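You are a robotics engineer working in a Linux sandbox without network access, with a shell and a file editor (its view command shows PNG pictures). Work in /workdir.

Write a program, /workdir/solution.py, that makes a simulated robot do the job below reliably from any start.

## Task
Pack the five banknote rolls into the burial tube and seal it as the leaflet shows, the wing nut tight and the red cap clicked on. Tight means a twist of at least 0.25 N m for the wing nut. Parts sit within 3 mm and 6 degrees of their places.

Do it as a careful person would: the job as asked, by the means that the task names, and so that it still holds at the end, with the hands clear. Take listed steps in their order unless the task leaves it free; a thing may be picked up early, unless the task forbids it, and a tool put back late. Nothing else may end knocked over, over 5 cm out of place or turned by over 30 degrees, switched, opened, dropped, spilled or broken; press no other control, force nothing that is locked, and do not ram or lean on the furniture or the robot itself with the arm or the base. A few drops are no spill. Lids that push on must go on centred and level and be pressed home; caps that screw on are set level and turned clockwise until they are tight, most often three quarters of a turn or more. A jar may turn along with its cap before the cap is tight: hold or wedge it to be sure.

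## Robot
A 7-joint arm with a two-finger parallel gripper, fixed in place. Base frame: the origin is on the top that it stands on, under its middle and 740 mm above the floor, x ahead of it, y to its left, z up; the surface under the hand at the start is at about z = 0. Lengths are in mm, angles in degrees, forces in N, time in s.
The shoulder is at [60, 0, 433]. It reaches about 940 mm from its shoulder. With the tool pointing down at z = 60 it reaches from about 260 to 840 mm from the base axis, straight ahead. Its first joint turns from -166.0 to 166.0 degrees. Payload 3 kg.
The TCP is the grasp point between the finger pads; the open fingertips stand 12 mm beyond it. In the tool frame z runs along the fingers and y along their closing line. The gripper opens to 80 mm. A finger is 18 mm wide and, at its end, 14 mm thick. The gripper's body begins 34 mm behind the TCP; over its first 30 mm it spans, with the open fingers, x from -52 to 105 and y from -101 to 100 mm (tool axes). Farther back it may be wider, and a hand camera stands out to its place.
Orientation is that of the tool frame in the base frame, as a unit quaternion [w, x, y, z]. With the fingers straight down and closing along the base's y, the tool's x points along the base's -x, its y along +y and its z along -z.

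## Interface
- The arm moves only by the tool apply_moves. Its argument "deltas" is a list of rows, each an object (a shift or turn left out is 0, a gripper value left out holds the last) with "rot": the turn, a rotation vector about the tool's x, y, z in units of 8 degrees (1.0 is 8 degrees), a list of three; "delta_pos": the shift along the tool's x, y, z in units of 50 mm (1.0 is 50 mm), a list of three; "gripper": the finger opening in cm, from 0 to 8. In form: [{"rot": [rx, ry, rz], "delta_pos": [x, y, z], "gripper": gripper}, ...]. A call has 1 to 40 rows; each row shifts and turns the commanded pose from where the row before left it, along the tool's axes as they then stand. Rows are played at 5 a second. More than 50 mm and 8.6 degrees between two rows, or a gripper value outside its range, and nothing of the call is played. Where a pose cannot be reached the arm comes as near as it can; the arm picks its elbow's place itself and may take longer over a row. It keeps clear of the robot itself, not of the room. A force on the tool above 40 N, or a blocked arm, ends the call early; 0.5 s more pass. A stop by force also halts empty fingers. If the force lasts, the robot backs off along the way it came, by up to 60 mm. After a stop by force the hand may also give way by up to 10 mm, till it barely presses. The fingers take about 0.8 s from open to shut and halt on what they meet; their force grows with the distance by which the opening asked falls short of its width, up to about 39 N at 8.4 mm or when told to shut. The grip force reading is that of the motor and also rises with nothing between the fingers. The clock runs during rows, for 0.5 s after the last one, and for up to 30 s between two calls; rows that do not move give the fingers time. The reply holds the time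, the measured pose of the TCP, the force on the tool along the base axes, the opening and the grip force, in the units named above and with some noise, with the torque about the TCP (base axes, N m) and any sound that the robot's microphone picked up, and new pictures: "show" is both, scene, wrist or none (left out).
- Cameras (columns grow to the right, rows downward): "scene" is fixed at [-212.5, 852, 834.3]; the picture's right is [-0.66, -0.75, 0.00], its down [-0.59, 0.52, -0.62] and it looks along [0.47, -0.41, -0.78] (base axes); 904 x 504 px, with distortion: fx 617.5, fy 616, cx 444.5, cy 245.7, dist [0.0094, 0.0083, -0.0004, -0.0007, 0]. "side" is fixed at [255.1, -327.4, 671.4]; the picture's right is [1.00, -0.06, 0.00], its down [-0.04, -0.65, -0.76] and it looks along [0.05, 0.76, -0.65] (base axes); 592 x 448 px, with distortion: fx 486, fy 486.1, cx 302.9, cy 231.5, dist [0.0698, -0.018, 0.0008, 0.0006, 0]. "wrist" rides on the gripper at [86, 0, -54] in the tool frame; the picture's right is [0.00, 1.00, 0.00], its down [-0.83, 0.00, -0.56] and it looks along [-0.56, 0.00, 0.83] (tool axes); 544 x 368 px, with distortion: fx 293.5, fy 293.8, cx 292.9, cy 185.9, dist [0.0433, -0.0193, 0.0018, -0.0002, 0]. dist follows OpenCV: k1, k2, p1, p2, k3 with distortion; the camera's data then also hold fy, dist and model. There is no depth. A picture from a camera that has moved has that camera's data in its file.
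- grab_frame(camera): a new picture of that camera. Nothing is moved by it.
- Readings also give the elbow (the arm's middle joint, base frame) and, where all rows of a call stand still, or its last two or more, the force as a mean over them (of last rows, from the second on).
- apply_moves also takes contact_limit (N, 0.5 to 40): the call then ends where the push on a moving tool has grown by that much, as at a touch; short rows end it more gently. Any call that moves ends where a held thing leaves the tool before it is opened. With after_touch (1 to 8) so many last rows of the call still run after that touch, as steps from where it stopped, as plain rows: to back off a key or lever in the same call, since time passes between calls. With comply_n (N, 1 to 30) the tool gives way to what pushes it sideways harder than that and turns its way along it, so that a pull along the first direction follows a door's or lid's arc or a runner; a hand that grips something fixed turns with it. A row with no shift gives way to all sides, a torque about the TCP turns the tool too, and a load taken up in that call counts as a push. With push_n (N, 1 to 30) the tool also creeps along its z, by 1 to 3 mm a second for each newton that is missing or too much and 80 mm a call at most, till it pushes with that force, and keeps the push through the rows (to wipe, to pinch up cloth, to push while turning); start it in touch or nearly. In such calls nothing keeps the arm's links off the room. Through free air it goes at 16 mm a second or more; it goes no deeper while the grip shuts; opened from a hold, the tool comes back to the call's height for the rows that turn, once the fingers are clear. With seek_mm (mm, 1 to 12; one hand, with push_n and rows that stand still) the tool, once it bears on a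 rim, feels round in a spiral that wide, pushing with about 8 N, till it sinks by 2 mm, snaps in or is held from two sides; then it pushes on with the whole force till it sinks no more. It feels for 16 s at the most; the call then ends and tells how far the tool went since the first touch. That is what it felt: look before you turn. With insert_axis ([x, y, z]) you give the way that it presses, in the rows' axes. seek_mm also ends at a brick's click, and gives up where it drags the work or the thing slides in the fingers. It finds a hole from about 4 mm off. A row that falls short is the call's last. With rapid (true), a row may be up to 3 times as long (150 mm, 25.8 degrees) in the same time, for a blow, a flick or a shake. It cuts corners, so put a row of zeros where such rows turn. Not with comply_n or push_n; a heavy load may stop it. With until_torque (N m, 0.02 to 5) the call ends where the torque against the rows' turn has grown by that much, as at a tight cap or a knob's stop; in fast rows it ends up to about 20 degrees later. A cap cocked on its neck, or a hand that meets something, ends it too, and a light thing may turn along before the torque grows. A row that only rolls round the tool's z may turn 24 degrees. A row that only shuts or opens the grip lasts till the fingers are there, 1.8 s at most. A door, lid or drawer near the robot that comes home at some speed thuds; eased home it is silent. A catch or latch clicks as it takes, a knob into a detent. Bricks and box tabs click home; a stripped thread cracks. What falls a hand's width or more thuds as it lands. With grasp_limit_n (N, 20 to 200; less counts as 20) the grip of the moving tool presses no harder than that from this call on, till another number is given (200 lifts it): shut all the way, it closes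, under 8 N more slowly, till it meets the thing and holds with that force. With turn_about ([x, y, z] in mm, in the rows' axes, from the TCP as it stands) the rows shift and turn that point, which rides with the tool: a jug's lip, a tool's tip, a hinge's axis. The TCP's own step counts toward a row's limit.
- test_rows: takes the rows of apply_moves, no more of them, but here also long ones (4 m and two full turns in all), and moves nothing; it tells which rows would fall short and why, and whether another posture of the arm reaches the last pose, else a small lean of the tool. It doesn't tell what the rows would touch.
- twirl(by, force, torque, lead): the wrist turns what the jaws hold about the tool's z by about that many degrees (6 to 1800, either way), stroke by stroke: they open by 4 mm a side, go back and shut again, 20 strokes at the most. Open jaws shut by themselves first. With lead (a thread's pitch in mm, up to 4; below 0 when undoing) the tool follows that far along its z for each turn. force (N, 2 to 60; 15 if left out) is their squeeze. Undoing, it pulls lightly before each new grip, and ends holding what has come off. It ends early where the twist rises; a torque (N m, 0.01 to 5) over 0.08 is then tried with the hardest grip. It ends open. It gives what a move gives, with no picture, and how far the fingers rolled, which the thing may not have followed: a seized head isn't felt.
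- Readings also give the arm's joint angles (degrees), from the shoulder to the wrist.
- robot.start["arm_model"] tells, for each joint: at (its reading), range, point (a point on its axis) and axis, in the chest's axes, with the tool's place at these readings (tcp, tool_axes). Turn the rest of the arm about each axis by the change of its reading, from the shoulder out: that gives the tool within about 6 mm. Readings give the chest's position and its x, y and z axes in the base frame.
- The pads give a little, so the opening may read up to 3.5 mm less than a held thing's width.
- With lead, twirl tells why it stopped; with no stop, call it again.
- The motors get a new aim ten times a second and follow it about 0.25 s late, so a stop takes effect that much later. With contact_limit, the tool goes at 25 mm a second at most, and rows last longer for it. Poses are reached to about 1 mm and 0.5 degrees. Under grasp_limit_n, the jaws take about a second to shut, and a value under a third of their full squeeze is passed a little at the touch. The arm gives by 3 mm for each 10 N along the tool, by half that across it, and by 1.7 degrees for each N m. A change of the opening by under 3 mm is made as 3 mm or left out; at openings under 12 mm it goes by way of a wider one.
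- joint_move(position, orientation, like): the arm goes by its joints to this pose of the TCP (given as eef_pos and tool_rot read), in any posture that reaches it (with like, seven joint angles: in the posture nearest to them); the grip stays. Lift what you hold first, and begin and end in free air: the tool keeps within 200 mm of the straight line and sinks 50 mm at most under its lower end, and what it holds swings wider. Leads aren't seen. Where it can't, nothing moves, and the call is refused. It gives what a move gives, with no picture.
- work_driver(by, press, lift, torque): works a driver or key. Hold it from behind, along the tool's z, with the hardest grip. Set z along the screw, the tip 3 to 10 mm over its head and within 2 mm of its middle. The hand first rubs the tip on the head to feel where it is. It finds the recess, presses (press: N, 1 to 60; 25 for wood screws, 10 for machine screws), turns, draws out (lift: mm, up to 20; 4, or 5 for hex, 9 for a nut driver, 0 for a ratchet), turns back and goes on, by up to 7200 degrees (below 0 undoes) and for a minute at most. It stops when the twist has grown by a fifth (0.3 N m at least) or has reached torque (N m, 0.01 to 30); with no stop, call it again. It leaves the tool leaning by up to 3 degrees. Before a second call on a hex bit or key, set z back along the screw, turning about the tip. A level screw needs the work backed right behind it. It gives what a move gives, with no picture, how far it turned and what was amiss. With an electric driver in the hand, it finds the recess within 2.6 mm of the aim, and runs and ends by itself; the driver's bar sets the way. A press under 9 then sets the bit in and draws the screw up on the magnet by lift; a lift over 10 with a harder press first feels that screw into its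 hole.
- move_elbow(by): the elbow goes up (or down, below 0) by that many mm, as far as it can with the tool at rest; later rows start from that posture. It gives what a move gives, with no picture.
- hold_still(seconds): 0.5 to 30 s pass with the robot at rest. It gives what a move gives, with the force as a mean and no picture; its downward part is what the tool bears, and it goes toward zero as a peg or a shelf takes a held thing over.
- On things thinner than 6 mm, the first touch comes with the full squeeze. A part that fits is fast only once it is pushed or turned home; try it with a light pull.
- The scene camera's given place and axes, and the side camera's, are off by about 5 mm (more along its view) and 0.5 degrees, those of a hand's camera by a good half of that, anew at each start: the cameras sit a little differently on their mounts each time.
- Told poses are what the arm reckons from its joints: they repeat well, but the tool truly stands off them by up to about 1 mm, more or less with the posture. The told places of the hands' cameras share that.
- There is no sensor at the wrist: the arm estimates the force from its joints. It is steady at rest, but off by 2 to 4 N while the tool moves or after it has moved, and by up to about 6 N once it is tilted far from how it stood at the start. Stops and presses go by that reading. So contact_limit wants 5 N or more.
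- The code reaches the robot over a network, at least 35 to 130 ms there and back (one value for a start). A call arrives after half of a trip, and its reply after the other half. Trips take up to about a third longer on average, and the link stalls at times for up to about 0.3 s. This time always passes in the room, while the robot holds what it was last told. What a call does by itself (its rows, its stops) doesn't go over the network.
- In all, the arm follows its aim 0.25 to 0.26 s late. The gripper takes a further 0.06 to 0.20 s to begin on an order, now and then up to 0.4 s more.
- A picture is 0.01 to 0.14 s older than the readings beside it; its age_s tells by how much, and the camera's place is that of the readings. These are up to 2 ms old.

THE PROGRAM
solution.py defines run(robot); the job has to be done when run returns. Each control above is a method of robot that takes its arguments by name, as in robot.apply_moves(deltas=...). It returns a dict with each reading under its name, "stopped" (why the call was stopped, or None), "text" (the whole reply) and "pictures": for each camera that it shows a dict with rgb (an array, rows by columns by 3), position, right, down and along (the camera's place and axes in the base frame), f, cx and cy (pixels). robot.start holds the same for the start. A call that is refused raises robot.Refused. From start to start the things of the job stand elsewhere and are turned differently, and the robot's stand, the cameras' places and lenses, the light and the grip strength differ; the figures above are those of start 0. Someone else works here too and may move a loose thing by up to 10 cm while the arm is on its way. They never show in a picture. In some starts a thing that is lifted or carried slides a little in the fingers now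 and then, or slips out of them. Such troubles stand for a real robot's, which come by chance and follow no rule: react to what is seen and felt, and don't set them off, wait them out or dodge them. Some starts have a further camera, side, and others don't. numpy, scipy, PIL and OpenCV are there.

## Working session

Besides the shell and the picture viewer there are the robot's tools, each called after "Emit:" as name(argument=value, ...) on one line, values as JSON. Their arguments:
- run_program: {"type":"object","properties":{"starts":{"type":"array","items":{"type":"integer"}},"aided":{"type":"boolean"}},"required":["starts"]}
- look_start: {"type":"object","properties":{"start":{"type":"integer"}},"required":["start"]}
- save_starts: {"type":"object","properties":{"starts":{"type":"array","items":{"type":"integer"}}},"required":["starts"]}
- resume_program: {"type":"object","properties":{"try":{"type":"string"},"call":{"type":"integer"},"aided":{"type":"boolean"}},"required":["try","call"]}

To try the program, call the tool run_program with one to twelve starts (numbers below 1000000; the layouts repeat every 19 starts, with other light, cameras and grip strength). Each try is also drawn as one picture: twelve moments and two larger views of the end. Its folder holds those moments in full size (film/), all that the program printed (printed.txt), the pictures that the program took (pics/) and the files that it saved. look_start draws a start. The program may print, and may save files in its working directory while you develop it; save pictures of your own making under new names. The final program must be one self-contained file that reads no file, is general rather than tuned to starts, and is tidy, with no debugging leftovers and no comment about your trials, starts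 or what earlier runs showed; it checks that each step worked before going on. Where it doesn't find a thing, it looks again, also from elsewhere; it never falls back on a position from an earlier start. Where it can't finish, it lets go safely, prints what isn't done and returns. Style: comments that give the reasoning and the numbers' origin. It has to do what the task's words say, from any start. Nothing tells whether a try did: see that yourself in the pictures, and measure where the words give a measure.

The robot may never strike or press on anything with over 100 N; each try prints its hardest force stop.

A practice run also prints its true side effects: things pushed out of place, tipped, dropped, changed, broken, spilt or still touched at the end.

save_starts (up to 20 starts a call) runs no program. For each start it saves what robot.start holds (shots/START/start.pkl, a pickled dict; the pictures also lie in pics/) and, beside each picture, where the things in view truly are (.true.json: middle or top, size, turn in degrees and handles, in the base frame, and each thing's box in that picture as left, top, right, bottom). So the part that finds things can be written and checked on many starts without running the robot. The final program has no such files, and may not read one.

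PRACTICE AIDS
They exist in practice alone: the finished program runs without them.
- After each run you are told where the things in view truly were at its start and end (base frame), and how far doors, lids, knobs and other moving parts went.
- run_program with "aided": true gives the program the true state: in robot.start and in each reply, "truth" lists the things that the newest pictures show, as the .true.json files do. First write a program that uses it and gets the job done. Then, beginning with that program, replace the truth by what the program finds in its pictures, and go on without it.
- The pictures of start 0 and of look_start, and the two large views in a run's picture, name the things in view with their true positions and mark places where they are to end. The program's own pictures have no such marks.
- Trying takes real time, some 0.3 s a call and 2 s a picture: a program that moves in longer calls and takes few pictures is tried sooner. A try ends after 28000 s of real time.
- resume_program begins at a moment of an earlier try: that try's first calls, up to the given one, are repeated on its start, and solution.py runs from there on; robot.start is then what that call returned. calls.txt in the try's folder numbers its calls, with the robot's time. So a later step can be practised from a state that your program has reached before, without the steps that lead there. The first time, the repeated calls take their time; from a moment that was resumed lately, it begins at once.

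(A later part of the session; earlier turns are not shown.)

Emit:
run_program(starts=[162,163,164,165,166,167,168,169,170,171,172,173])

```text
start 162: the program ran to its end; ended at 857 s after 410 calls; force stops 0; side effects: none; picture: runs/051_start162/film.png
truly, at the start (base frame, mm): seal ring middle [458.0, -91.0, 17.0], turned -135.0 degrees; drying puck middle [247.0, -79.0, 15.0], turned -154.0 degrees; roll carrier middle [361.0, 21.0, 32.0], turned -135.0 degrees; orange banknote roll middle [681.0, 22.0, 12.0], turned 134.0 degrees; orange banknote roll middle [532.0, 49.0, 41.0], turned -78.0 degrees; orange banknote roll middle [598.0, 29.0, 41.0], turned 97.0 degrees; orange banknote roll middle [593.0, 106.0, 12.0], turned -44.0 degrees; orange banknote roll middle [470.0, 152.0, 41.0], turned 124.0 degrees; drain pipe middle [232.0, -317.0, 63.0], turned -135.0 degrees; tube lid middle [117.0, -223.0, 24.0], turned -135.0 degrees; sealing washer middle [134.0, -458.0, 13.0], turned -147.0 degrees; wing nut middle [-24.0, -297.0, 19.0], turned 8.0 degrees; rod cap middle [60.0, -373.0, 16.0], turned 163.0 degrees; burial tube leaflet middle [483.0, -341.0, 133.0], turned -135.0 degrees; tube foot middle [317.0, -175.0, 101.0], turned -135.0 degrees; green parts board middle [296.0, -154.0, 8.0], turned -135.0 degrees
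truly, at the end (base frame, mm): seal ring middle [317.0, -174.0, 21.0], turned 162.0 degrees; drying puck middle [317.0, -175.0, 39.0], turned 165.0 degrees; roll carrier middle [317.0, -175.0, 70.0], turned -133.0 degrees; orange banknote roll middle [342.0, -199.0, 83.0], turned -120.0 degrees; orange banknote roll middle [310.0, -140.0, 83.0], turned -41.0 degrees; orange banknote roll middle [302.0, -206.0, 83.0], turned 21.0 degrees; orange banknote roll middle [348.0, -157.0, 83.0], turned 73.0 degrees; orange banknote roll middle [282.0, -170.0, 83.0], turned -21.0 degrees; drain pipe middle [317.0, -175.0, 79.0], turned -129.0 degrees; tube lid middle [317.0, -175.0, 140.0], turned -90.0 degrees; sealing washer middle [317.0, -175.0, 160.0], turned -107.0 degrees; wing nut middle [317.0, -175.0, 176.0], turned -13.0 degrees; rod cap middle [317.0, -175.0, 197.0], turned -76.0 degrees; tube foot middle [317.0, -175.0, 101.0], turned -135.0 degrees; green parts board middle [296.0, -154.0, 8.0], turned -135.0 degrees; burial tube leaflet middle [483.0, -341.0, 133.0], turned -135.0 degrees
Trouble with the roll: the roll is not where it was.
The nut resists with 0.65 N m.
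The cap has clicked.
The tube is packed and sealed.

start 163: the program ran to its end; ended at 1148 s after 499 calls; force stops 0; side effects: none; picture: runs/051_start163/film.png
truly, at the start (base frame, mm): seal ring middle [388.0, 160.0, 17.0], turned -90.0 degrees; drying puck middle [218.0, 70.0, 15.0], turned -90.0 degrees; roll carrier middle [240.0, 170.0, 32.0], turned -90.0 degrees; orange banknote roll middle [405.0, 346.0, 41.0], turned -45.0 degrees; orange banknote roll middle [277.0, 340.0, 41.0], turned -144.0 degrees; orange banknote roll middle [323.0, 327.0, 41.0], turned -176.0 degrees; orange banknote roll middle [512.0, 259.0, 12.0], turned 90.0 degrees; orange banknote roll middle [244.0, 395.0, 12.0], turned 178.0 degrees; drain pipe middle [388.0, -160.0, 63.0], turned -90.0 degrees; tube lid middle [240.0, -175.0, 24.0], turned -90.0 degrees; sealing washer middle [207.0, -297.0, 13.0], turned -179.0 degrees; wing nut middle [370.0, -327.0, 19.0], turned 2.0 degrees; rod cap middle [186.0, -336.0, 16.0], turned 24.0 degrees; burial tube leaflet middle [583.0, 0.0, 133.0], turned -90.0 degrees; tube foot middle [348.0, 0.0, 101.0], turned -90.0 degrees; green parts board middle [318.0, 0.0, 8.0], turned -90.0 degrees
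truly, at the end (base frame, mm): seal ring middle [348.0, -1.0, 21.0], turned -148.0 degrees; drying puck middle [349.0, 0.0, 39.0], turned -110.0 degrees; roll carrier middle [347.0, 0.0, 70.0], turned -90.0 degrees; orange banknote roll middle [320.0, 22.0, 83.0], turned 6.0 degrees; orange banknote roll middle [319.0, -20.0, 83.0], turned 84.0 degrees; orange banknote roll middle [382.0, 0.0, 83.0], turned -33.0 degrees; orange banknote roll middle [359.0, 34.0, 83.0], turned -81.0 degrees; orange banknote roll middle [358.0, -33.0, 83.0], turned -97.0 degrees; drain pipe middle [348.0, 0.0, 79.0], turned -71.0 degrees; tube lid middle [348.0, 0.0, 140.0], turned -51.0 degrees; sealing washer middle [349.0, 0.0, 160.0], turned -138.0 degrees; wing nut middle [348.0, 0.0, 176.0], turned 29.0 degrees; rod cap middle [348.0, 0.0, 197.0], turned 10.0 degrees; tube foot middle [348.0, 0.0, 101.0], turned -91.0 degrees; green parts board middle [318.0, 0.0, 8.0], turned -90.0 degrees; burial tube leaflet middle [583.0, 0.0, 133.0], turned -90.0 degrees
Trouble with the ring: the hand did not arrive (stopped in row 6: the held thing left the tool; the commanded pose is now the measured one).
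Trouble with the carrier: the hand did not arrive (stopped in row 6: the held thing left the tool; the commanded pose is now the measured one).
Trouble with the roll: the arm was stopped on its way (the held thing left the tool; the commanded pose is now the measured one).
The nut resists with 0.64 N m.
The cap has clicked.
The tube is packed and sealed.

start 164: the program ran to its end; ended at 732 s after 294 calls; force stops 0; side effects: none; picture: runs/051_start164/film.png
truly, at the start (base frame, mm): seal ring middle [388.0, 160.0, 17.0], turned -90.0 degrees; drying puck middle [218.0, 70.0, 15.0], turned -90.0 degrees; roll carrier middle [240.0, 170.0, 32.0], turned -90.0 degrees; orange banknote roll middle [208.0, 296.0, 41.0], turned 88.0 degrees; orange banknote roll middle [286.0, 394.0, 12.0], turned 0.0 degrees; orange banknote roll middle [342.0, 318.0, 41.0], turned -40.0 degrees; orange banknote roll middle [196.0, 344.0, 41.0], turned 3.0 degrees; orange banknote roll middle [440.0, 342.0, 41.0], turned -27.0 degrees; drain pipe middle [388.0, -160.0, 63.0], turned -90.0 degrees; tube lid middle [240.0, -175.0, 24.0], turned -90.0 degrees; sealing washer middle [413.0, -295.0, 13.0], turned -90.0 degrees; wing nut middle [393.0, -349.0, 19.0], turned -113.0 degrees; rod cap middle [480.0, -265.0, 7.0], turned 0.0 degrees; burial tube leaflet middle [582.0, 17.0, 133.0], turned -89.0 degrees; tube foot middle [348.0, 0.0, 101.0], turned -90.0 degrees; green parts board middle [318.0, 0.0, 8.0], turned -90.0 degrees
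truly, at the end (base frame, mm): seal ring middle [347.0, 0.0, 21.0], turned -141.0 degrees; drying puck middle [347.0, 0.0, 39.0], turned -84.0 degrees; roll carrier middle [348.0, -1.0, 70.0], turned -89.0 degrees; orange banknote roll middle [319.0, 19.0, 83.0], turned -164.0 degrees; orange banknote roll middle [147.0, -672.0, 12.0], turned -98.0 degrees; orange banknote roll middle [358.0, 33.0, 83.0], turned -69.0 degrees; orange banknote roll middle [319.0, -21.0, 83.0], turned -146.0 degrees; orange banknote roll middle [359.0, -33.0, 83.0], turned -86.0 degrees; drain pipe middle [388.0, -160.0, 63.0], turned -90.0 degrees; tube lid middle [240.0, -175.0, 24.0], turned -90.0 degrees; sealing washer middle [413.0, -295.0, 13.0], turned -90.0 degrees; wing nut middle [393.0, -349.0, 19.0], turned -113.0 degrees; rod cap middle [480.0, -265.0, 7.0], turned 0.0 degrees; backup drive box middle [127.0, -753.0, 16.0], turned -89.0 degrees; jewellery box middle [233.0, -707.0, 20.0], turned -90.0 degrees; coin box middle [233.0, -827.0, 16.0], turned -90.0 degrees
truly, parts that move: brown carton left bottom flap turns from 90 (shut) to 0 (open) degrees: 0 at the start, 0 to 0 on the way, 0 at the end
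Trouble with the roll: the roll is not where it was.
The roll is not on the table; it may have got to its place after all.
The roll is not yet as it should be.
Trouble with the roll: the fingers met something on the way to the roll.
Trouble with the roll: the fingers met something on the way to the roll.
Trouble with the roll: the fingers met something on the way to the roll.
Trouble with the roll: the fingers met something on the way to the roll.
Trouble with the roll: the fingers met something on the way to the roll.
Stopped: seven attempts with the roll failed. Not done: put the roll on, check the carrier, put the pipe on, put the lid on, put the washer on, put the nut on, tighten the nut, put the cap on, click the cap home.

start 165: the program ran to its end; ended at 1305 s after 580 calls; force stops 0; side effects: none; picture: runs/051_start165/film.png
truly, at the start (base frame, mm): seal ring middle [388.0, -40.0, 17.0], turned -90.0 degrees; drying puck middle [218.0, -130.0, 15.0], turned -90.0 degrees; roll carrier middle [240.0, -30.0, 32.0], turned -90.0 degrees; orange banknote roll middle [428.0, 95.0, 41.0], turned -90.0 degrees; orange banknote roll middle [398.0, 139.0, 41.0], turned -93.0 degrees; orange banknote roll middle [356.0, 196.0, 12.0], turned 179.0 degrees; orange banknote roll middle [307.0, 130.0, 41.0], turned 85.0 degrees; orange banknote roll middle [525.0, 63.0, 12.0], turned -80.0 degrees; drain pipe middle [388.0, -360.0, 63.0], turned -90.0 degrees; tube lid middle [240.0, -375.0, 24.0], turned -90.0 degrees; sealing washer middle [375.0, -539.0, 13.0], turned -90.0 degrees; wing nut middle [294.0, -528.0, 19.0], turned 148.0 degrees; rod cap middle [265.0, -595.0, 8.0], turned -52.0 degrees; tube foot middle [348.0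, -200.0, 101.0], turned -90.0 degrees; green parts board middle [318.0, -200.0, 8.0], turned -90.0 degrees; burial tube leaflet middle [583.0, -200.0, 133.0], turned -90.0 degrees
truly, at the end (base frame, mm): seal ring middle [349.0, -200.0, 21.0], turned 179.0 degrees; drying puck middle [348.0, -200.0, 39.0], turned -62.0 degrees; roll carrier middle [347.0, -200.0, 70.0], turned -89.0 degrees; orange banknote roll middle [320.0, -221.0, 83.0], turned 159.0 degrees; orange banknote roll middle [319.0, -180.0, 83.0], turned -71.0 degrees; orange banknote roll middle [382.0, -199.0, 83.0], turned -36.0 degrees; orange banknote roll middle [357.0, -167.0, 83.0], turned 83.0 degrees; orange banknote roll middle [358.0, -233.0, 83.0], turned 109.0 degrees; drain pipe middle [348.0, -200.0, 79.0], turned -139.0 degrees; tube lid middle [348.0, -200.0, 140.0], turned -50.0 degrees; sealing washer middle [348.0, -200.0, 160.0], turned -55.0 degrees; wing nut middle [348.0, -200.0, 176.0], turned 172.0 degrees; rod cap middle [348.0, -200.0, 197.0], turned -80.0 degrees; tube foot middle [348.0, -200.0, 101.0], turned -91.0 degrees; green parts board middle [318.0, -200.0, 8.0], turned -90.0 degrees; burial tube leaflet middle [583.0, -200.0, 133.0], turned -90.0 degrees
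Trouble with the roll: the hand did not arrive (stopped in row 6: the held thing left the tool; the commanded pose is now the measured one).
Trouble with the roll: the hand did not arrive (stopped in row 8: the held thing left the tool; the commanded pose is now the measured one).
Trouble with the nut: the hand did not arrive (stopped in row 7: the held thing left the tool; the commanded pose is now the measured one).
The nut resists with 0.77 N m.
Trouble with the cap: the arm was stopped on its way (the held thing left the tool; the commanded pose is now the measured one).
Trouble with the cap: the hand did not arrive (None).
Trouble with the cap: there is no room to take the cap.
Trouble with the cap: the hand did not arrive (None).
The cap has clicked.
The tube is packed and sealed.

start 166: the program ran to its end; ended at 900 s after 442 calls; force stops 0; side effects: none; picture: runs/051_start166/film.png
truly, at the start (base frame, mm): seal ring middle [388.0, 210.0, 17.0], turned -90.0 degrees; drying puck middle [218.0, 120.0, 15.0], turned -90.0 degrees; roll carrier middle [240.0, 220.0, 32.0], turned -90.0 degrees; orange banknote roll middle [115.0, 348.0, 12.0], turned 90.0 degrees; orange banknote roll middle [467.0, 295.0, 41.0], turned 12.0 degrees; orange banknote roll middle [346.0, 351.0, 41.0], turned 34.0 degrees; orange banknote roll middle [399.0, 382.0, 41.0], turned 80.0 degrees; orange banknote roll middle [285.0, 434.0, 12.0], turned -7.0 degrees; drain pipe middle [397.0, -97.0, 63.0], turned -17.0 degrees; tube lid middle [240.0, -125.0, 24.0], turned -90.0 degrees; sealing washer middle [267.0, -299.0, 13.0], turned -157.0 degrees; wing nut middle [402.0, -248.0, 19.0], turned 84.0 degrees; rod cap middle [454.0, -268.0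, 15.0], turned -97.0 degrees
truly, at the end (base frame, mm): seal ring middle [349.0, 51.0, 21.0], turned -129.0 degrees; drying puck middle [348.0, 49.0, 39.0], turned -40.0 degrees; roll carrier middle [347.0, 50.0, 70.0], turned -90.0 degrees; orange banknote roll middle [359.0, 84.0, 83.0], turned -54.0 degrees; orange banknote roll middle [319.0, 30.0, 83.0], turned 54.0 degrees; orange banknote roll middle [359.0, 18.0, 83.0], turned 10.0 degrees; drain pipe middle [348.0, 50.0, 79.0], turned -5.0 degrees; tube lid middle [348.0, 51.0, 140.0], turned -71.0 degrees; sealing washer middle [348.0, 51.0, 160.0], turned -100.0 degrees; wing nut middle [348.0, 50.0, 176.0], turned -5.0 degrees; rod cap middle [348.0, 50.0, 197.0], turned -88.0 degrees; tube foot middle [348.0, 50.0, 101.0], turned -91.0 degrees; green parts board middle [318.0, 50.0, 8.0], turned -90.0 degrees; burial tube leaflet middle [583.0, 50.0, 133.0], turned -90.0 degrees
Trouble with the puck: the fingers met something on the way to the puck.
The nut resists with 0.71 N m.
The cap has clicked.
The tube is packed and sealed.

start 167: the program ran to its end; ended at 851 s after 417 calls; force stops 0; side effects: none; picture: runs/051_start167/film.png
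truly, at the start (base frame, mm): seal ring middle [388.0, 460.0, 17.0], turned -90.0 degrees; drying puck middle [218.0, 370.0, 15.0], turned -90.0 degrees; roll carrier middle [240.0, 470.0, 32.0], turned -90.0 degrees; orange banknote roll middle [524.0, 559.0, 12.0], turned -85.0 degrees; orange banknote roll middle [339.0, 618.0, 41.0], turned 91.0 degrees; orange banknote roll middle [437.0, 640.0, 41.0], turned -133.0 degrees; orange banknote roll middle [209.0, 641.0, 41.0], turned -139.0 degrees; orange banknote roll middle [278.0, 644.0, 41.0], turned 106.0 degrees; drain pipe middle [395.0, 114.0, 63.0], turned 93.0 degrees; tube lid middle [240.0, 125.0, 24.0], turned -90.0 degrees; sealing washer middle [447.0, -2.0, 13.0], turned -109.0 degrees; wing nut middle [283.0, -26.0, 19.0], turned 21.0 degrees; rod cap middle [405.0, -34.0, 16.0], turned -50.0 degrees; burial tube leaflet middle [582.0, 290.0, 133.0], turned -90.0 degrees; tube foot middle [348.0, 300.0, 101.0], turned -90.0 degrees; green parts board middle [318.0, 300.0, 8.0], turned -90.0 degrees
truly, at the end (base frame, mm): seal ring middle [349.0, 300.0, 21.0], turned -112.0 degrees; drying puck middle [348.0, 300.0, 39.0], turned -56.0 degrees; roll carrier middle [348.0, 300.0, 70.0], turned -90.0 degrees; orange banknote roll middle [360.0, 333.0, 83.0], turned -121.0 degrees; orange banknote roll middle [359.0, 267.0, 83.0], turned -179.0 degrees; orange banknote roll middle [320.0, 279.0, 83.0], turned 137.0 degrees; orange banknote roll middle [384.0, 300.0, 83.0], turned -180.0 degrees; orange banknote roll middle [320.0, 321.0, 83.0], turned -53.0 degrees; drain pipe middle [348.0, 300.0, 79.0], turned 93.0 degrees; tube lid middle [348.0, 300.0, 140.0], turned -26.0 degrees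; sealing washer middle [348.0, 301.0, 160.0], turned -59.0 degrees; wing nut middle [348.0, 300.0, 176.0], turned 57.0 degrees; rod cap middle [348.0, 300.0, 197.0], turned 29.0 degrees; tube foot middle [348.0, 300.0, 101.0], turned -90.0 degrees; green parts board middle [318.0, 300.0, 8.0], turned -90.0 degrees; burial tube leaflet middle [582.0, 290.0, 133.0], turned -90.0 degrees
Trouble with the lid: the lid does not go down to its place.
The nut resists with 0.52 N m.
The cap has clicked.
The tube is packed and sealed.

start 168: the program ran to its end; ended at 1007 s after 474 calls; force stops 0; side effects: none; picture: runs/051_start168/film.png
truly, at the start (base frame, mm): seal ring middle [388.0, 110.0, 17.0], turned -90.0 degrees; drying puck middle [218.0, 20.0, 15.0], turned -90.0 degrees; roll carrier middle [240.0, 120.0, 32.0], turned -90.0 degrees; orange banknote roll middle [461.0, 275.0, 41.0], turned 17.0 degrees; orange banknote roll middle [465.0, 229.0, 41.0], turned 133.0 degrees; orange banknote roll middle [331.0, 333.0, 12.0], turned 179.0 degrees; orange banknote roll middle [283.0, 338.0, 12.0], turned 178.0 degrees; orange banknote roll middle [206.0, 341.0, 12.0], turned 177.0 degrees; drain pipe middle [366.0, -183.0, 63.0], turned -90.0 degrees; tube lid middle [240.0, -225.0, 24.0], turned -90.0 degrees; sealing washer middle [197.0, -411.0, 9.0], turned 156.0 degrees; wing nut middle [223.0, -356.0, 19.0], turned 15.0 degrees; rod cap middle [435.0, -395.0, 16.0], turned 26.0 degrees; tube foot middle [348.0, -50.0, 101.0], turned -90.0 degrees; burial tube leaflet middle [583.0, -50.0, 133.0], turned -90.0 degrees; green parts board middle [318.0, -50.0, 8.0], turned -90.0 degrees
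truly, at the end (base frame, mm): seal ring middle [349.0, -50.0, 21.0], turned -171.0 degrees; drying puck middle [349.0, -50.0, 39.0], turned -71.0 degrees; roll carrier middle [349.0, -50.0, 70.0], turned -89.0 degrees; orange banknote roll middle [321.0, -71.0, 83.0], turned -103.0 degrees; orange banknote roll middle [359.0, -17.0, 83.0], turned 93.0 degrees; orange banknote roll middle [384.0, -50.0, 83.0], turned -117.0 degrees; orange banknote roll middle [360.0, -84.0, 83.0], turned -144.0 degrees; drain pipe middle [348.0, -50.0, 79.0], turned -70.0 degrees; tube lid middle [348.0, -50.0, 140.0], turned -71.0 degrees; sealing washer middle [349.0, -50.0, 160.0], turned 45.0 degrees; wing nut middle [348.0, -50.0, 176.0], turned 27.0 degrees; rod cap middle [348.0, -50.0, 197.0], turned -51.0 degrees; tube foot middle [348.0, -50.0, 101.0], turned -90.0 degrees; green parts board middle [318.0, -50.0, 8.0], turned -90.0 degrees; burial tube leaflet middle [583.0, -50.0, 133.0], turned -90.0 degrees
Trouble with the roll: the hand did not arrive (stopped in row 7: the held thing left the tool; the commanded pose is now the measured one).
The nut resists with 0.59 N m.
Trouble with the cap: the cap slid off beside its place.
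The cap has clicked.
The tube is packed and sealed.

start 169: the program ran to its end; ended at 848 s after 357 calls; force stops 0; side effects: none; picture: runs/051_start169/film.png
truly, at the start (base frame, mm): seal ring middle [388.0, 210.0, 17.0], turned -90.0 degrees; drying puck middle [238.0, 55.0, 15.0], turned -80.0 degrees; roll carrier middle [240.0, 220.0, 32.0], turned -90.0 degrees; orange banknote roll middle [414.0, 458.0, 33.0], turned -127.0 degrees; orange banknote roll middle [512.0, 308.0, 12.0], turned -88.0 degrees; orange banknote roll middle [242.0, 387.0, 41.0], turned 23.0 degrees; orange banknote roll middle [263.0, 345.0, 41.0], turned -90.0 degrees; orange banknote roll middle [135.0, 436.0, 12.0], turned 43.0 degrees; drain pipe middle [394.0, -140.0, 63.0], turned -69.0 degrees; tube lid middle [240.0, -125.0, 24.0], turned -90.0 degrees; sealing washer middle [426.0, -304.0, 11.0], turned 13.0 degrees; wing nut middle [191.0, -290.0, 19.0], turned 140.0 degrees; rod cap middle [349.0, -289.0, 16.0], turned 123.0 degrees; burial tube leaflet middle [583.0, 50.0, 133.0], turned -90.0 degrees; tube foot middle [348.0, 50.0, 101.0], turned -90.0 degrees; green parts board middle [318.0, 50.0, 8.0], turned -90.0 degrees
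truly, at the end (base frame, mm): seal ring middle [347.0, 50.0, 21.0], turned -130.0 degrees; drying puck middle [347.0, 50.0, 39.0], turned -34.0 degrees; roll carrier middle [347.0, 50.0, 70.0], turned -91.0 degrees; orange banknote roll middle [358.0, 17.0, 83.0], turned 164.0 degrees; orange banknote roll middle [358.0, 82.0, 83.0], turned -98.0 degrees; orange banknote roll middle [319.0, 30.0, 83.0], turned -125.0 degrees; orange banknote roll middle [319.0, 71.0, 83.0], turned -53.0 degrees; orange banknote roll middle [105.0, 688.0, 9.0], turned 90.0 degrees; drain pipe middle [394.0, -140.0, 63.0], turned -69.0 degrees; tube lid middle [240.0, -125.0, 24.0], turned -90.0 degrees; sealing washer middle [426.0, -304.0, 11.0], turned 13.0 degrees; wing nut middle [191.0, -290.0, 19.0], turned 140.0 degrees; rod cap middle [350.0, -288.0, 15.0], turned 65.0 degrees; address label middle [363.0, -692.0, 75.0], turned -90.0 degrees; label feeder middle [389.0, -692.0, 38.0], turned -90.0 degrees; jewellery box middle [233.0, -657.0, 20.0], turned -90.0 degrees
Trouble with the roll: the arm was stopped on its way (the held thing left the tool; the commanded pose is now the measured one).
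Trouble with the roll: no place to look from.
Trouble with the roll: no place to look from.
Trouble with the roll: no place to look from.
Trouble with the roll: no place to look from.
Trouble with the roll: no place to look from.
Trouble with the roll: no place to look from.
Trouble with the roll: no place to look from.
Stopped: seven attempts with the roll failed. Not done: put the roll on, check the carrier, put the pipe on, put the lid on, put the washer on, put the nut on, tighten the nut, put the cap on, click the cap home.

start 170: the program ran to its end; ended at 826 s after 399 calls; force stops 1, the hardest at 40 N; side effects: none; picture: runs/051_start170/film.png
truly, at the start (base frame, mm): seal ring middle [388.0, 160.0, 17.0], turned -90.0 degrees; drying puck middle [234.0, -36.0, 15.0], turned 87.0 degrees; roll carrier middle [240.0, 170.0, 32.0], turned -90.0 degrees; orange banknote roll middle [341.0, 314.0, 41.0], turned 0.0 degrees; orange banknote roll middle [215.0, 402.0, 12.0], turned -167.0 degrees; orange banknote roll middle [397.0, 340.0, 41.0], turned 169.0 degrees; orange banknote roll middle [263.0, 295.0, 41.0], turned -90.0 degrees; orange banknote roll middle [308.0, 397.0, 12.0], turned -176.0 degrees; drain pipe middle [388.0, -160.0, 63.0], turned -90.0 degrees; tube lid middle [240.0, -175.0, 24.0], turned -90.0 degrees; sealing washer middle [420.0, -338.0, 13.0], turned -51.0 degrees; wing nut middle [362.0, -331.0, 19.0], turned 76.0 degrees; rod cap middle [198.0, -334.0, 15.0], turned 66.0 degrees; burial tube leaflet middle [580.0, -46.0, 133.0], turned -90.0 degrees; tube foot middle [348.0, 0.0, 101.0], turned -90.0 degrees; green parts board middle [318.0, 0.0, 8.0], turned -90.0 degrees
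truly, at the end (base frame, mm): seal ring middle [348.0, 0.0, 21.0], turned -111.0 degrees; drying puck middle [348.0, 1.0, 39.0], turned 112.0 degrees; roll carrier middle [348.0, 0.0, 70.0], turned -91.0 degrees; orange banknote roll middle [319.0, -21.0, 83.0], turned 159.0 degrees; orange banknote roll middle [383.0, 0.0, 83.0], turned -37.0 degrees; orange banknote roll middle [359.0, 33.0, 83.0], turned 148.0 degrees; orange banknote roll middle [320.0, 20.0, 83.0], turned -90.0 degrees; orange banknote roll middle [358.0, -34.0, 83.0], turned -52.0 degrees; drain pipe middle [348.0, 0.0, 79.0], turned -82.0 degrees; tube lid middle [349.0, 0.0, 140.0], turned -50.0 degrees; sealing washer middle [348.0, 1.0, 160.0], turned -23.0 degrees; wing nut middle [348.0, 0.0, 176.0], turned 42.0 degrees; rod cap middle [348.0, 0.0, 197.0], turned -19.0 degrees; tube foot middle [348.0, 0.0, 101.0], turned -91.0 degrees; green parts board middle [318.0, 0.0, 8.0], turned -90.0 degrees; burial tube leaflet middle [580.0, -46.0, 133.0], turned -90.0 degrees
The nut resists with 0.53 N m.
The cap has clicked.
The tube is packed and sealed.

start 171: the program ran to its end; ended at 851 s after 415 calls; force stops 0; side effects: none; picture: runs/051_start171/film.png
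truly, at the start (base frame, mm): seal ring middle [388.0, 560.0, 17.0], turned -90.0 degrees; drying puck middle [218.0, 470.0, 15.0], turned -90.0 degrees; roll carrier middle [240.0, 570.0, 32.0], turned -90.0 degrees; orange banknote roll middle [397.0, 734.0, 41.0], turned 163.0 degrees; orange banknote roll middle [265.0, 740.0, 41.0], turned 0.0 degrees; orange banknote roll middle [318.0, 695.0, 41.0], turned -90.0 degrees; orange banknote roll middle [293.0, 787.0, 12.0], turned -174.0 degrees; orange banknote roll middle [123.0, 728.0, 12.0], turned -90.0 degrees; drain pipe middle [388.0, 240.0, 63.0], turned -90.0 degrees; tube lid middle [240.0, 225.0, 24.0], turned -90.0 degrees; sealing washer middle [393.0, 69.0, 13.0], turned -176.0 degrees; wing nut middle [322.0, 56.0, 19.0], turned -107.0 degrees; rod cap middle [450.0, 111.0, 16.0], turned -165.0 degrees; burial tube leaflet middle [583.0, 400.0, 133.0], turned -90.0 degrees; tube foot middle [348.0, 400.0, 101.0], turned -90.0 degrees
truly, at the end (base frame, mm): seal ring middle [349.0, 400.0, 21.0], turned -111.0 degrees; drying puck middle [349.0, 401.0, 39.0], turned -110.0 degrees; roll carrier middle [348.0, 400.0, 70.0], turned -91.0 degrees; orange banknote roll middle [320.0, 422.0, 83.0], turned -48.0 degrees; orange banknote roll middle [359.0, 367.0, 83.0], turned 88.0 degrees; orange banknote roll middle [320.0, 380.0, 83.0], turned 9.0 degrees; orange banknote roll middle [360.0, 433.0, 83.0], turned 42.0 degrees; orange banknote roll middle [383.0, 401.0, 83.0], turned 37.0 degrees; drain pipe middle [349.0, 400.0, 79.0], turned -71.0 degrees; tube lid middle [349.0, 400.0, 140.0], turned -71.0 degrees; sealing washer middle [348.0, 400.0, 160.0], turned -145.0 degrees; wing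 nut middle [348.0, 400.0, 176.0], turned -75.0 degrees; rod cap middle [348.0, 400.0, 197.0], turned -61.0 degrees; tube foot middle [348.0, 400.0, 101.0], turned -91.0 degrees; green parts board middle [318.0, 400.0, 8.0], turned -90.0 degrees; burial tube leaflet middle [583.0, 400.0, 133.0], turned -90.0 degrees
The nut resists with 0.51 N m.
The cap has clicked.
The tube is packed and sealed.

start 172: the program ran to its end; ended at 929 s after 435 calls; force stops 0; side effects: none; picture: runs/051_start172/film.png
truly, at the start (base frame, mm): seal ring middle [352.0, -197.0, 17.0], turned -135.0 degrees; drying puck middle [168.0, -153.0, 15.0], turned 51.0 degrees; roll carrier middle [255.0, -85.0, 32.0], turned -135.0 degrees; orange banknote roll middle [493.0, -231.0, 12.0], turned -140.0 degrees; orange banknote roll middle [437.0, -91.0, 41.0], turned -135.0 degrees; orange banknote roll middle [568.0, -177.0, 12.0], turned -133.0 degrees; orange banknote roll middle [255.0, 81.0, 12.0], turned -131.0 degrees; orange banknote roll middle [420.0, -16.0, 41.0], turned 52.0 degrees; drain pipe middle [96.0, -444.0, 63.0], turned -43.0 degrees; tube lid middle [11.0, -329.0, 24.0], turned -135.0 degrees; sealing washer middle [69.0, -563.0, 13.0], turned 126.0 degrees; wing nut middle [-23.0, -498.0, 19.0], turned 91.0 degrees; rod cap middle [-58.0, -566.0, 8.0], turned 1.0 degrees; burial tube leaflet middle [377.0, -447.0, 133.0], turned -135.0 degrees; tube foot middle [211.0, -281.0, 101.0], turned -135.0 degrees; green parts board middle [189.0, -260.0, 8.0], turned -135.0 degrees
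truly, at the end (base frame, mm): seal ring middle [211.0, -282.0, 21.0], turned 142.0 degrees; drying puck middle [210.0, -282.0, 39.0], turned -11.0 degrees; roll carrier middle [210.0, -281.0, 70.0], turned -136.0 degrees; orange banknote roll middle [194.0, -312.0, 83.0], turned -53.0 degrees; orange banknote roll middle [176.0, -275.0, 83.0], turned 99.0 degrees; orange banknote roll middle [242.0, -266.0, 83.0], turned 137.0 degrees; orange banknote roll middle [235.0, -306.0, 83.0], turned 50.0 degrees; orange banknote roll middle [205.0, -246.0, 83.0], turned 95.0 degrees; drain pipe middle [211.0, -281.0, 79.0], turned -30.0 degrees; tube lid middle [211.0, -281.0, 140.0], turned -111.0 degrees; sealing washer middle [211.0, -281.0, 160.0], turned 168.0 degrees; wing nut middle [211.0, -282.0, 176.0], turned 144.0 degrees; rod cap middle [211.0, -282.0, 197.0], turned -86.0 degrees; tube foot middle [211.0, -282.0, 101.0], turned -136.0 degrees; green parts board middle [189.0, -260.0, 8.0], turned -135.0 degrees; burial tube leaflet middle [377.0, -447.0, 133.0], turned -135.0 degrees
Trouble with the roll: the roll is not between the fingers.
The nut resists with 0.52 N m.
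The cap has clicked.
The tube is packed and sealed.

start 173: the program ran to its end; ended at 810 s after 344 calls; force stops 0; side effects: none; picture: runs/051_start173/film.png
truly, at the start (base frame, mm): seal ring middle [388.0, 110.0, 17.0], turned -90.0 degrees; drying puck middle [241.0, -5.0, 15.0], turned -16.0 degrees; roll carrier middle [240.0, 120.0, 32.0], turned -90.0 degrees; orange banknote roll middle [270.0, 298.0, 41.0], turned 28.0 degrees; orange banknote roll middle [480.0, 310.0, 33.0], turned 94.0 degrees; orange banknote roll middle [501.0, 216.0, 12.0], turned 90.0 degrees; orange banknote roll middle [402.0, 288.0, 41.0], turned 91.0 degrees; orange banknote roll middle [184.0, 289.0, 41.0], turned 159.0 degrees; drain pipe middle [388.0, -210.0, 63.0], turned -90.0 degrees; tube lid middle [240.0, -225.0, 24.0], turned -90.0 degrees; sealing washer middle [443.0, -315.0, 13.0], turned 73.0 degrees; wing nut middle [204.0, -411.0, 11.0], turned 14.0 degrees; rod cap middle [464.0, -373.0, 16.0], turned -102.0 degrees; burial tube leaflet middle [583.0, -50.0, 133.0], turned -90.0 degrees; tube foot middle [348.0, -50.0, 101.0], turned -90.0 degrees; green parts board middle [318.0, -50.0, 8.0], turned -90.0 degrees
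truly, at the end (base frame, mm): seal ring middle [348.0, -50.0, 21.0], turned -146.0 degrees; drying puck middle [347.0, -50.0, 39.0], turned 115.0 degrees; roll carrier middle [347.0, -50.0, 70.0], turned -91.0 degrees; orange banknote roll middle [318.0, -29.0, 83.0], turned -153.0 degrees; orange banknote roll middle [358.0, -17.0, 83.0], turned 78.0 degrees; orange banknote roll middle [688.0, 435.0, 12.0], turned 0.0 degrees; orange banknote roll middle [319.0, -70.0, 83.0], turned -51.0 degrees; orange banknote roll middle [358.0, -84.0, 83.0], turned 74.0 degrees; drain pipe middle [388.0, -210.0, 63.0], turned -90.0 degrees; tube lid middle [240.0, -225.0, 24.0], turned -90.0 degrees; sealing washer middle [443.0, -315.0, 13.0], turned 73.0 degrees; wing nut middle [204.0, -411.0, 11.0], turned 14.0 degrees; rod cap middle [464.0, -374.0, 15.0], turned -87.0 degrees
Trouble with the ring: the hand did not arrive (stopped in row 7: the held thing left the tool; the commanded pose is now the measured one).
Trouble with the roll: the hand did not arrive (stopped in row 7: the held thing left the tool; the commanded pose is now the measured one).
Trouble with the roll: the hand did not arrive (stopped in row 8: the held thing left the tool; the commanded pose is now the measured one).
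Trouble with the roll: no place to look from.
Trouble with the roll: no place to look from.
Trouble with the roll: no place to look from.
Trouble with the roll: no place to look from.
Trouble with the roll: no place to look from.
Trouble with the roll: no place to look from.
Stopped: seven attempts with the roll failed. Not done: put the roll on, check the carrier, put the pipe on, put the lid on, put the washer on, put the nut on, tighten the nut, put the cap on, click the cap home.
```

```bash
cd /workdir && cat w/off.py w/lg.sh w/build.py w/drop.py; cat src/g_plan.py
```

```text
# offline helpers: a bench from a saved state, and the views of a run
from lib import *
def states(run,s): return sorted(glob.glob(f'/workdir/runs/{run:03d}_start{s}/state*.pkl'))
class Stub:
    class Refused(Exception): pass
    start=tr.start(0)
def bench_of(f):
    st=pickle.load(open(f,'rb')); b=Job(Stub); A=np.array
    b.mount,b.camera=st['mount'],st['camera']; b.lay_out(st['board']); b.foot=Thing(FOOT,st['foot']); b.leaflet=Thing(LEAFLET,st['leaflet'])
    b.loose,b.built=([Thing(SHAPES[x[0]],x[1],*x[2:]) for x in st[k]] for k in('loose','built')); b.shunned=[]; b.n=st['n']
    return b
def wfiles(run,s): return sorted(glob.glob(f'/workdir/runs/{run:03d}_start{s}/pics/*_wrist.png'),key=lambda f:int(f.split('/')[-1][:-10]))
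def wview(f,b,width=0):
    v=View(pic(f),b.mount); tool=v.told@inv(b.camera); v.clear=v.without([put(tool,k.corners) for k in fingers(width)+fingers(80)],2); v.f=f; return v
def facing(files,b,p,n=2):
    out=[]
    for f in files:
        d=json.load(open(f[:-4]+'.json')); r=np.array(p)-d['position']; out.append((norm(r)*(1+8*(1-unit(r)@d['along'])),f))
    return [f for _,f in sorted(out)[:n]]
def bench_from(run,s):
    "replay the survey's calibration from a run's first pictures"
    F=wfiles(run,s); b=Job(Stub); V=[View(pic(f)) for f in F[:9]]
    if F[0].endswith('000_wrist.png'): V=V[1:]
    V=V[:8]
    for v in V: v.clear=v.without([put(v.told@inv(b.camera),k.corners) for k in fingers(80)],2)
    B=rough_board(V[:5]); r=np.arange(-21,22,3); B=best_motion(Thing(BOARD,B),slides(B,r,r,np.arange(-3,3.1,.75)),V[:5],[])[1].T
    b.mount,B,miss=calibrate(V,B,[STAND]); b.lay_out(B); b.find_leaflet(V); b.foot=fit(b.foot,V[-3:],[],[.6,.6,0,0,0,0],(2,1.5)); b.V=V
    return b
for d in "$@"; do echo "=== $d"; grep -vE " (stack|cups) " /workdir/runs/$d/log.txt | sed -E 's/ r\[[^]]*\]//; s/ F\[[^]]*\]//; s/ +/ /g' | cut -c1-130; done
import glob,sys,re,ast
s='\n\n\n'.join(open(f).read().strip('\n') for f in sorted(glob.glob('/workdir/src/[a-y]_*.py')))+'\n'
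if not sys.argv[1:]:
    s=re.sub(r'(?m)^ *self\.trace\(.*\n','',s)
    s=s.replace("\n    def trace(self, *what, **data):\n        pass\n","")
    assert 'trace' not in s.replace('retrace','')
for f in sys.argv[1:]: s+='\n\n'+open(f).read()
compile(s,'solution.py','exec'); open('/workdir/solution.py','w').write(s); print(s.count('\n'),'lines', 'DEV' if sys.argv[1:] else 'FINAL')
# practice-only harness: lets go of parts while they are carried
class D: rng=None; left={}; pending=None; job=None; watch=None
PLAN=lambda rng: ({'ring':1,'puck':1,'carrier':1,'roll':4,'pipe':1,'lid':1,'washer':1,'nut':1,'cap':1} if rng.random()<.6 else {'pipe':1,'lid':2,'washer':2,'nut':2,'cap':2})
LIFT=0.2
def _release(job,path,k,why):
    a=job.arm; path=[a.aim]+path
    rows=[{"rot":(twist(A,B)/8).round(6).tolist(),"delta_pos":(put(inv(A),B[:3,3])/50).round(6).tolist()} for A,B in zip(path,path[1:])]+[{},{}]
    rows[k]["gripper"]=min(8,(job.hold.width+10)/10)
    r=a.note(job.robot.apply_moves(deltas=rows[:40])); a.aim=a.tool
    a.grip(0); D.watch=job.held.name; D.seen=set()
    print(f"DROP {job.held.name} {why} #{job.robot.n} at {a.tool[:3,3].round()}")
    raise Trouble("let go on purpose")
_glide=Arm.glide
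def _g(self,*t,**o):
    job=D.job
    if job and job.held and o.get('loaded') and o.get('speed')==120 and len(t)==2 and D.left.get(job.held.name,0)>0 and (job.held.name!='roll' or D.rng.random()<.5):
        D.left[job.held.name]-=1
        if D.rng.random()<LIFT:
            path=between(self.aim,t[0][0],8,8); path+=between(path[-1],t[1],24,8)
            k=int(D.rng.integers(2,len(path))); _release(job,path[:k+4],k,'in lift')
        D.pending=D.rng.uniform(.1,1)
    return _glide(self,*t,**o)
Arm.glide=_g
_travel=Arm.travel
def _t(self,goal,things,points):
    f,D.pending=D.pending,None
    if f is None or not D.job.held: return _travel(self,goal,things,points)
    way=[self.q]+list(route(self.q,goal,things,points)); L=np.cumsum([0]+[journey(a,b) for a,b in zip(way,way[1:])])
    k=min(int(np.searchsorted(L,f*L[-1])),len(way)-1); u=(f*L[-1]-L[k-1])/(L[k]-L[k-1]); q=way[k-1]+u*(way[k]-way[k-1])
    for stop in way[1:k]+[q]:
        for x in straight_legs(self.q,stop): self.leg(x)
    n=max(1,int(np.abs(way[k]-q).max()/7)); path=[self.aim]
    for x in np.linspace(q,way[k],n+1)[1:5]: path+=between(path[-1],frames(x)[6],49,8.4)
    _release(D.job,path[1:],0,f'in travel {f:.2f}')
Arm.travel=_t
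_init=Job.__init__
def _i(self,robot):
    _init(self,robot); D.job=self
    D.rng=np.random.default_rng(int(abs(robot.start['pictures']['scene']['position'][0]*1000))+SEED); D.left=PLAN(D.rng)
Job.__init__=_i
SEED=0
_note=Arm.note
def _n(self,reply):
    for t in reply.get('truth') or []:
        key=(t['name'],tuple(int(c/4) for c in t['centre']))
        if D.watch and t['name'].split()[-1]==D.watch and key not in D.seen and not D.job.held and len(D.seen)<7:
            D.seen.add(key); LOG('   TRUE',D.watch,t['centre'],'tilt',t['tilt'],'yaw',t['yaw'])
    return _note(self,reply)
Arm.note=_n
_persist2=Job.persist
def _p2(self,name,work):
    fails=[0]
    def w(attempt):
        if attempt>=D.quit+D.given.get(name,0)-D.left.get(name,0): raise KeyboardInterrupt
        return work(attempt)
    D.given=dict(D.left); D.quit=3
    try: _persist2(self,name,w)
    except KeyboardInterrupt: save(self,'gave up'); raise Trouble(f'gave up on the {name}')
    D.watch=None
Job.persist=_p2
_back=Job.back_off
def _b(self): _back(self); save(self,'backed off')
Job.back_off=_b

# ---------------------------------------------------------------------------------------------
# Ways to hold the parts, and the choice among them

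PAD, FINGERTIP = 4.3, 12.0      # the middle and the end of the pads, beyond the TCP
PAD_HALF = np.array([9, 7.75])  # half of their width and of their length


def pad_drop(lean):
    """How far the pads' lowest corner is under their middle."""
    return PAD_HALF @ [abs(np.sin(np.radians(lean))), np.cos(np.radians(lean))]


def pinch(pad, lean, heading=0):
    """The hand pose that has the pads' middle at a point."""
    return shift(pad) @ stance(heading, lean) @ shift(-Z * PAD)


class Hold:
    """The tool's pose in a part's frame. The part is width wide there; the jaws come and go with
    spare mm more."""

    def __init__(self, T, width, spare=14, cost=0.0):
        self.T, self.width, self.spare, self.cost = T, width, spare, cost


def overturning(name):
    """Holds for a disc that lies upside down. Leaning far one way and then far the other, the hand
    stands it on its edge, from where it is taken like any lying part. The upright holds only serve
    to get it out into the open first."""
    shape = SHAPES[name]
    over = about(shape.middle, turn(X * 180))
    return [Hold(over @ pinch((0, 0, pad_drop(a) + 1.6), a), round(2 * shape.high[0]))
            for a in (48, -31, 20, 0, -10)]


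# With the fingers straight down the rod would strike the palm long before the big parts are home.
# Leaning by about 40 degrees lets it pass between the palm and the camera. Lying parts are taken
# with the hand leaning one way, so that it leans the other way once they stand.
STEEP = (38, 43, 47)
HOLDS = {
    "ring": [Hold(pinch((0, y, pad_drop(a) + z), a), 6, 16, 10 * (z + 2))
             for a in STEEP + (0, 20, -20) for y in (-55, 55) for z in (-2, 0.8)],
    "puck": [Hold(pinch((2, 0, pad_drop(a) + z), a), 54, cost=4 * z)
             for a in STEEP + (0, 10, 20, 30, -10, -20, -28) for z in (2, 5)]
    + [Hold(pinch((0, 0, 10), a), 54, cost=30) for a in (52, -32, -58)] + overturning("puck"),
    "carrier": [Hold(pinch((1, 0, 42), a, heading), 16)
                for a in STEEP[:2] + (0,) for heading in range(0, 72, 12)],
    "roll": [Hold(pinch((2 * np.sign(a), 0, 57 if abs(a) < 40 else 52), a), 24, 13, 0.2 * abs(a))
             for a in (12, 24, 34, 44, 62, 0, -28, -43, -52)],
    "pipe": [Hold(pinch((0, y, 104), a), 3, 16) for a in STEEP[:2] + (0, -20, -35) for y in (-53.6, 53.6)],
    "lid": [Hold(pinch((1, 0, pad_drop(a) + 18), a), 43, 12) for a in STEEP[:2] + (0, 20, -20)],
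    "washer": [Hold(pinch((0, 0, pad_drop(a) + 1.6), a), 30, cost=0.5 * abs(a))
               for a in (0, 10, -10, 20, -20, 30, -28, 40, 48)]
    + [Hold(pinch((-2, 0, 8), a), 30, cost=30) for a in (-43, -50)] + overturning("washer"),
    "nut": [Hold(pinch((0, 0, pad_drop(0) + 1.6), 0), 18)],
    "cap": [Hold(pinch((6 * np.sign(a), 0, 15), a), 15, cost=0.3 * abs(a)) for a in (-43, -50, -58, 62, 70)]
    + [Hold(pinch((0, 0, 20), 0), 15)],
}
SYMMETRY = {"carrier": 72, "nut": 180}      # all others are round; they are tried every 10 degrees


class Goal:
    """A pose for a part. The part goes in straight down through its last depth mm, and is let go
    between fall[0] and fall[1] mm above the pose."""

    def __init__(self, T, depth=0.0, fall=(0.0, 0.0), cost=0.0):
        self.T, self.depth, self.fall, self.cost = T, depth, fall, cost


class Berth:
    """Where the hand takes or leaves a part that is turned so at its goal: the hand's pose when it
    is clear above it (top), and the posture that the joint move there ends in."""

    def __init__(self, cost, goal, turned_by, top, q):
        self.cost, self.goal, self.turned_by, self.top, self.q = cost, goal, turned_by, top, q


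def room(tools, opening, things):
    """The gap that hand poses leave. The body needs 2.5 mm more than the fingers, being farther
    from the camera; table and board are so well known that fingertips may come 3 mm nearer."""
    floors = [t for t in things if t.shape in (TABLE, BOARD)]
    tips = put(tools, finger_points(opening))
    return np.min([gap(put(tools, HAND_BODY), things, far=8) - 2.5, gap(tips, floors, far=2) * 3,
                   gap(tips, [t for t in things if t not in floors], far=6)], axis=0)


TIGHT = 1.5     # the least room to plan with: the arm is true to about 1 mm


def lowest_lift(tools, opening, things, fall):
    """For each hand pose, the least lift within fall that leaves room, and the room there. Things
    stand on the table, so room only grows with the lift."""
    def lifted(heights):
        return room(tools + heights[:, None, None] * (shift(Z) - np.eye(4)), opening, things)

    low, high = (np.full(len(tools), float(h)) for h in fall)
    enough = np.minimum(TIGHT + 0.5, lifted(high) - 0.1)
    high = np.where(lifted(low) >= enough, low, high)
    while (high - low).max() > 0.4:
        middle = (low + high) / 2
        good = lifted(middle) >= enough
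        low, high = np.where(good, low, middle), np.where(good, middle, high)
    return high, lifted(high + 3 * (high > fall[0]))


def aloft(tool, points, things):
    """The hand pose raised till the points are at travel height and well clear of all."""
    tool = raised(tool, max(20, TRAVEL_HEIGHT - put(tool, points)[:, 2].min()))
    for _ in range(14):
        if gap(put(tool, points), things) > 20:
            break
        tool = raised(tool, 12)
    return tool


def lead_in(part):
    """The hand comes straight down on a part, except that a finger has to enter a tipped pipe by its
    mouth. Then it comes down with this shift, of a fingertip's length and 10 mm to spare."""
    return shift(part.T[:3, 2] * 26 * (part.name == "pipe" and abs(part.T[2, 2]) < 0.97))


def best_berth(shape, hold, goals, things, near, taken=None):
    """The best way to have the hand at one of the goals with this hold, or None. taken is the part
    itself where it is still to be taken."""
    opening = hold.width + (hold.spare if taken else 8)
    turns, options = [turn(Z * a) for a in range(0, 360, SYMMETRY.get(shape.name, 10))], []
    for goal in goals:
        tools = goal.T @ np.array(turns) @ hold.T
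        keep = np.flatnonzero((tools[:, 2, 2] < 0.1) & (np.abs(tools[:, 2, 1]) < 0.37))     # jaws about level
        if len(keep):
            keep = keep[room(shift(Z * goal.fall[1]) @ tools[keep], opening, things) >= TIGHT]
        if len(keep):
            lifts, rooms = lowest_lift(tools[keep], opening, things, goal.fall)
            # A fall, a narrow gap and slanting jaws all count against a berth.
            costs = 0.5 * lifts + 8 * np.clip(4.5 - rooms, 0, None) + 60 * np.abs(tools[keep, 2, 1])
            options += [(goal.cost + cost, goal, turns[k], raised(tools[k], lift))
                        for cost, k, lift in zip(costs, keep, lifts)]
    points = np.concatenate([hand_points(80)[::3], put(inv(hold.T), shape.skin)])
    best = None
    for cost, goal, turned_by, tool in sorted(options, key=lambda o: o[0]):
        if best and cost + 10 > best.cost:
            break
        if not len(postures(tool)):
            continue
        aside = lead_in(taken) if taken else np.eye(4)
        top = aloft(raised(aside @ goal.T @ turned_by @ hold.T, goal.depth), points, things)
        way = np.array(between(aside @ tool, top, 15, 10))
        if min(room(way, opening, things).min(), room(tool[None], hold.width, things)[0] + 1) < TIGHT:
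            continue
        if taken and room(way[:4], opening, [taken]).min() < 1 or gap(put(top, points), things + [TRUNK]) <= 12:
            continue
        found = best_posture([tool, aside @ tool, top], things, near)
        if found and (best is None or cost + found[0] < best.cost):
            best = Berth(cost + found[0], goal, turned_by, top, found[1][-1])
    return best


def contacts(part):
    """Pairs of opposite points where the jaws can take a part however it lies, each with a cost."""
    if part.name == "nut":      # across the hub, on the wing tips, or 25 degrees askew across the hub
        spots = np.array([(0, 9, 7), (24.5, 0, 16), (3.8, 8.2, 7), (-3.8, 8.2, 7)])
        return [(put(part.T, [P, P * [-1, -1, 1]]), cost) for P, cost in zip(spots, (50, 50, 90, 90))]
    if abs(part.T[2, 2]) > 0.9 or part.name not in ("roll", "cap"):
        return []
    radius, length = part.shape.high[::2]
    across = np.outer([1, -1], radius * unit(np.cross(Z, part.T[:3, 2])))
    stations = (length / 2, 9, length - 9) if part.name == "roll" else (length / 2,)
    return ([(put(part.T, Z * z) + across, 50 + 0.3 * abs(z - length / 2)) for z in stations]
            + [(put(part.T, [0 * Z, length * Z]) + Z * radius / 4, 80)])


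def free_holds(part, things):
    """Holds for a part as it happens to lie: about level jaws, leaning either way, and as low as
    there is room. Best are those where both points of contact lie well inside the pads."""
    holds = []
    for (P, cost), side, lean in itertools.product(contacts(part), (90, -90), (-26, -13, 0, 15, 30, 40, 48)):
        span = P[0] - P[1]
        ahead, width = np.cross(Z, unit(span)), norm(span[:2])
        tools = np.array([pinch(P.mean(0) + ahead * way, lean, heading_of(span) + side)
                          for way in (0, -3, 3)])
        lifts, clear = lowest_lift(tools, width + 13, things, (0, 12))
        tools[:, 2, 3] += lifts
        inside = (PAD_HALF - np.abs(put(inv(tools), P)[..., ::2] - [0, PAD])).min((1, 2))
        inside[clear < TIGHT] = -np.inf
        if inside.max() > -0.5 and abs(unit(span)[2]) < 0.4:    # steeper, it would slide on the pads
            holds.append(Hold(inv(part.T) @ tools[inside.argmax()], width, 13, cost - 4 * inside.max()))
    return holds


class Choice:
    """The ways to take one of some like parts, each worked out when it is first needed. Holds that
    have led to trouble (shunned) are used only if the others are much worse."""

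    def __init__(self, parts, things, near, shunned=()):
        self.others = {part: [t for t in things if t is not part] for part in parts}
        self.ways = [(hold.cost + 60 * shunned.count(hold), hold, part) for part in parts
                     for hold in HOLDS[part.name] + free_holds(part, self.others[part])]
        self.ways.sort(key=lambda way: way[0])
        self.near, self.takes = near, {}

    def take(self, part, hold):
        if (part, hold) not in self.takes:
            self.takes[part, hold] = best_berth(part.shape, hold, [Goal(part.T)], self.others[part],
                                                self.near, taken=part)
        return self.takes[part, hold]

    def transfer(self, goals):
        """The best part to take, its hold, and the berths for taking it and for leaving it at one
        of the goals; or None."""
        best, leaves = (np.inf,), {}
        for cost, hold, part in self.ways:
            leave = leaves.get(hold, False)
            if leave is None or cost + (leave.cost if leave else 5) + 8 > best[0]:
                continue
            take = self.take(part, hold)
            if take and not leave:
                leave = leaves[hold] = best_berth(part.shape, hold, goals, self.others[part], take.q)
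            if take and leave and cost + take.cost + leave.cost < best[0]:
                best = cost + take.cost + leave.cost, part, hold, take, leave
        return best[1:] or None
```

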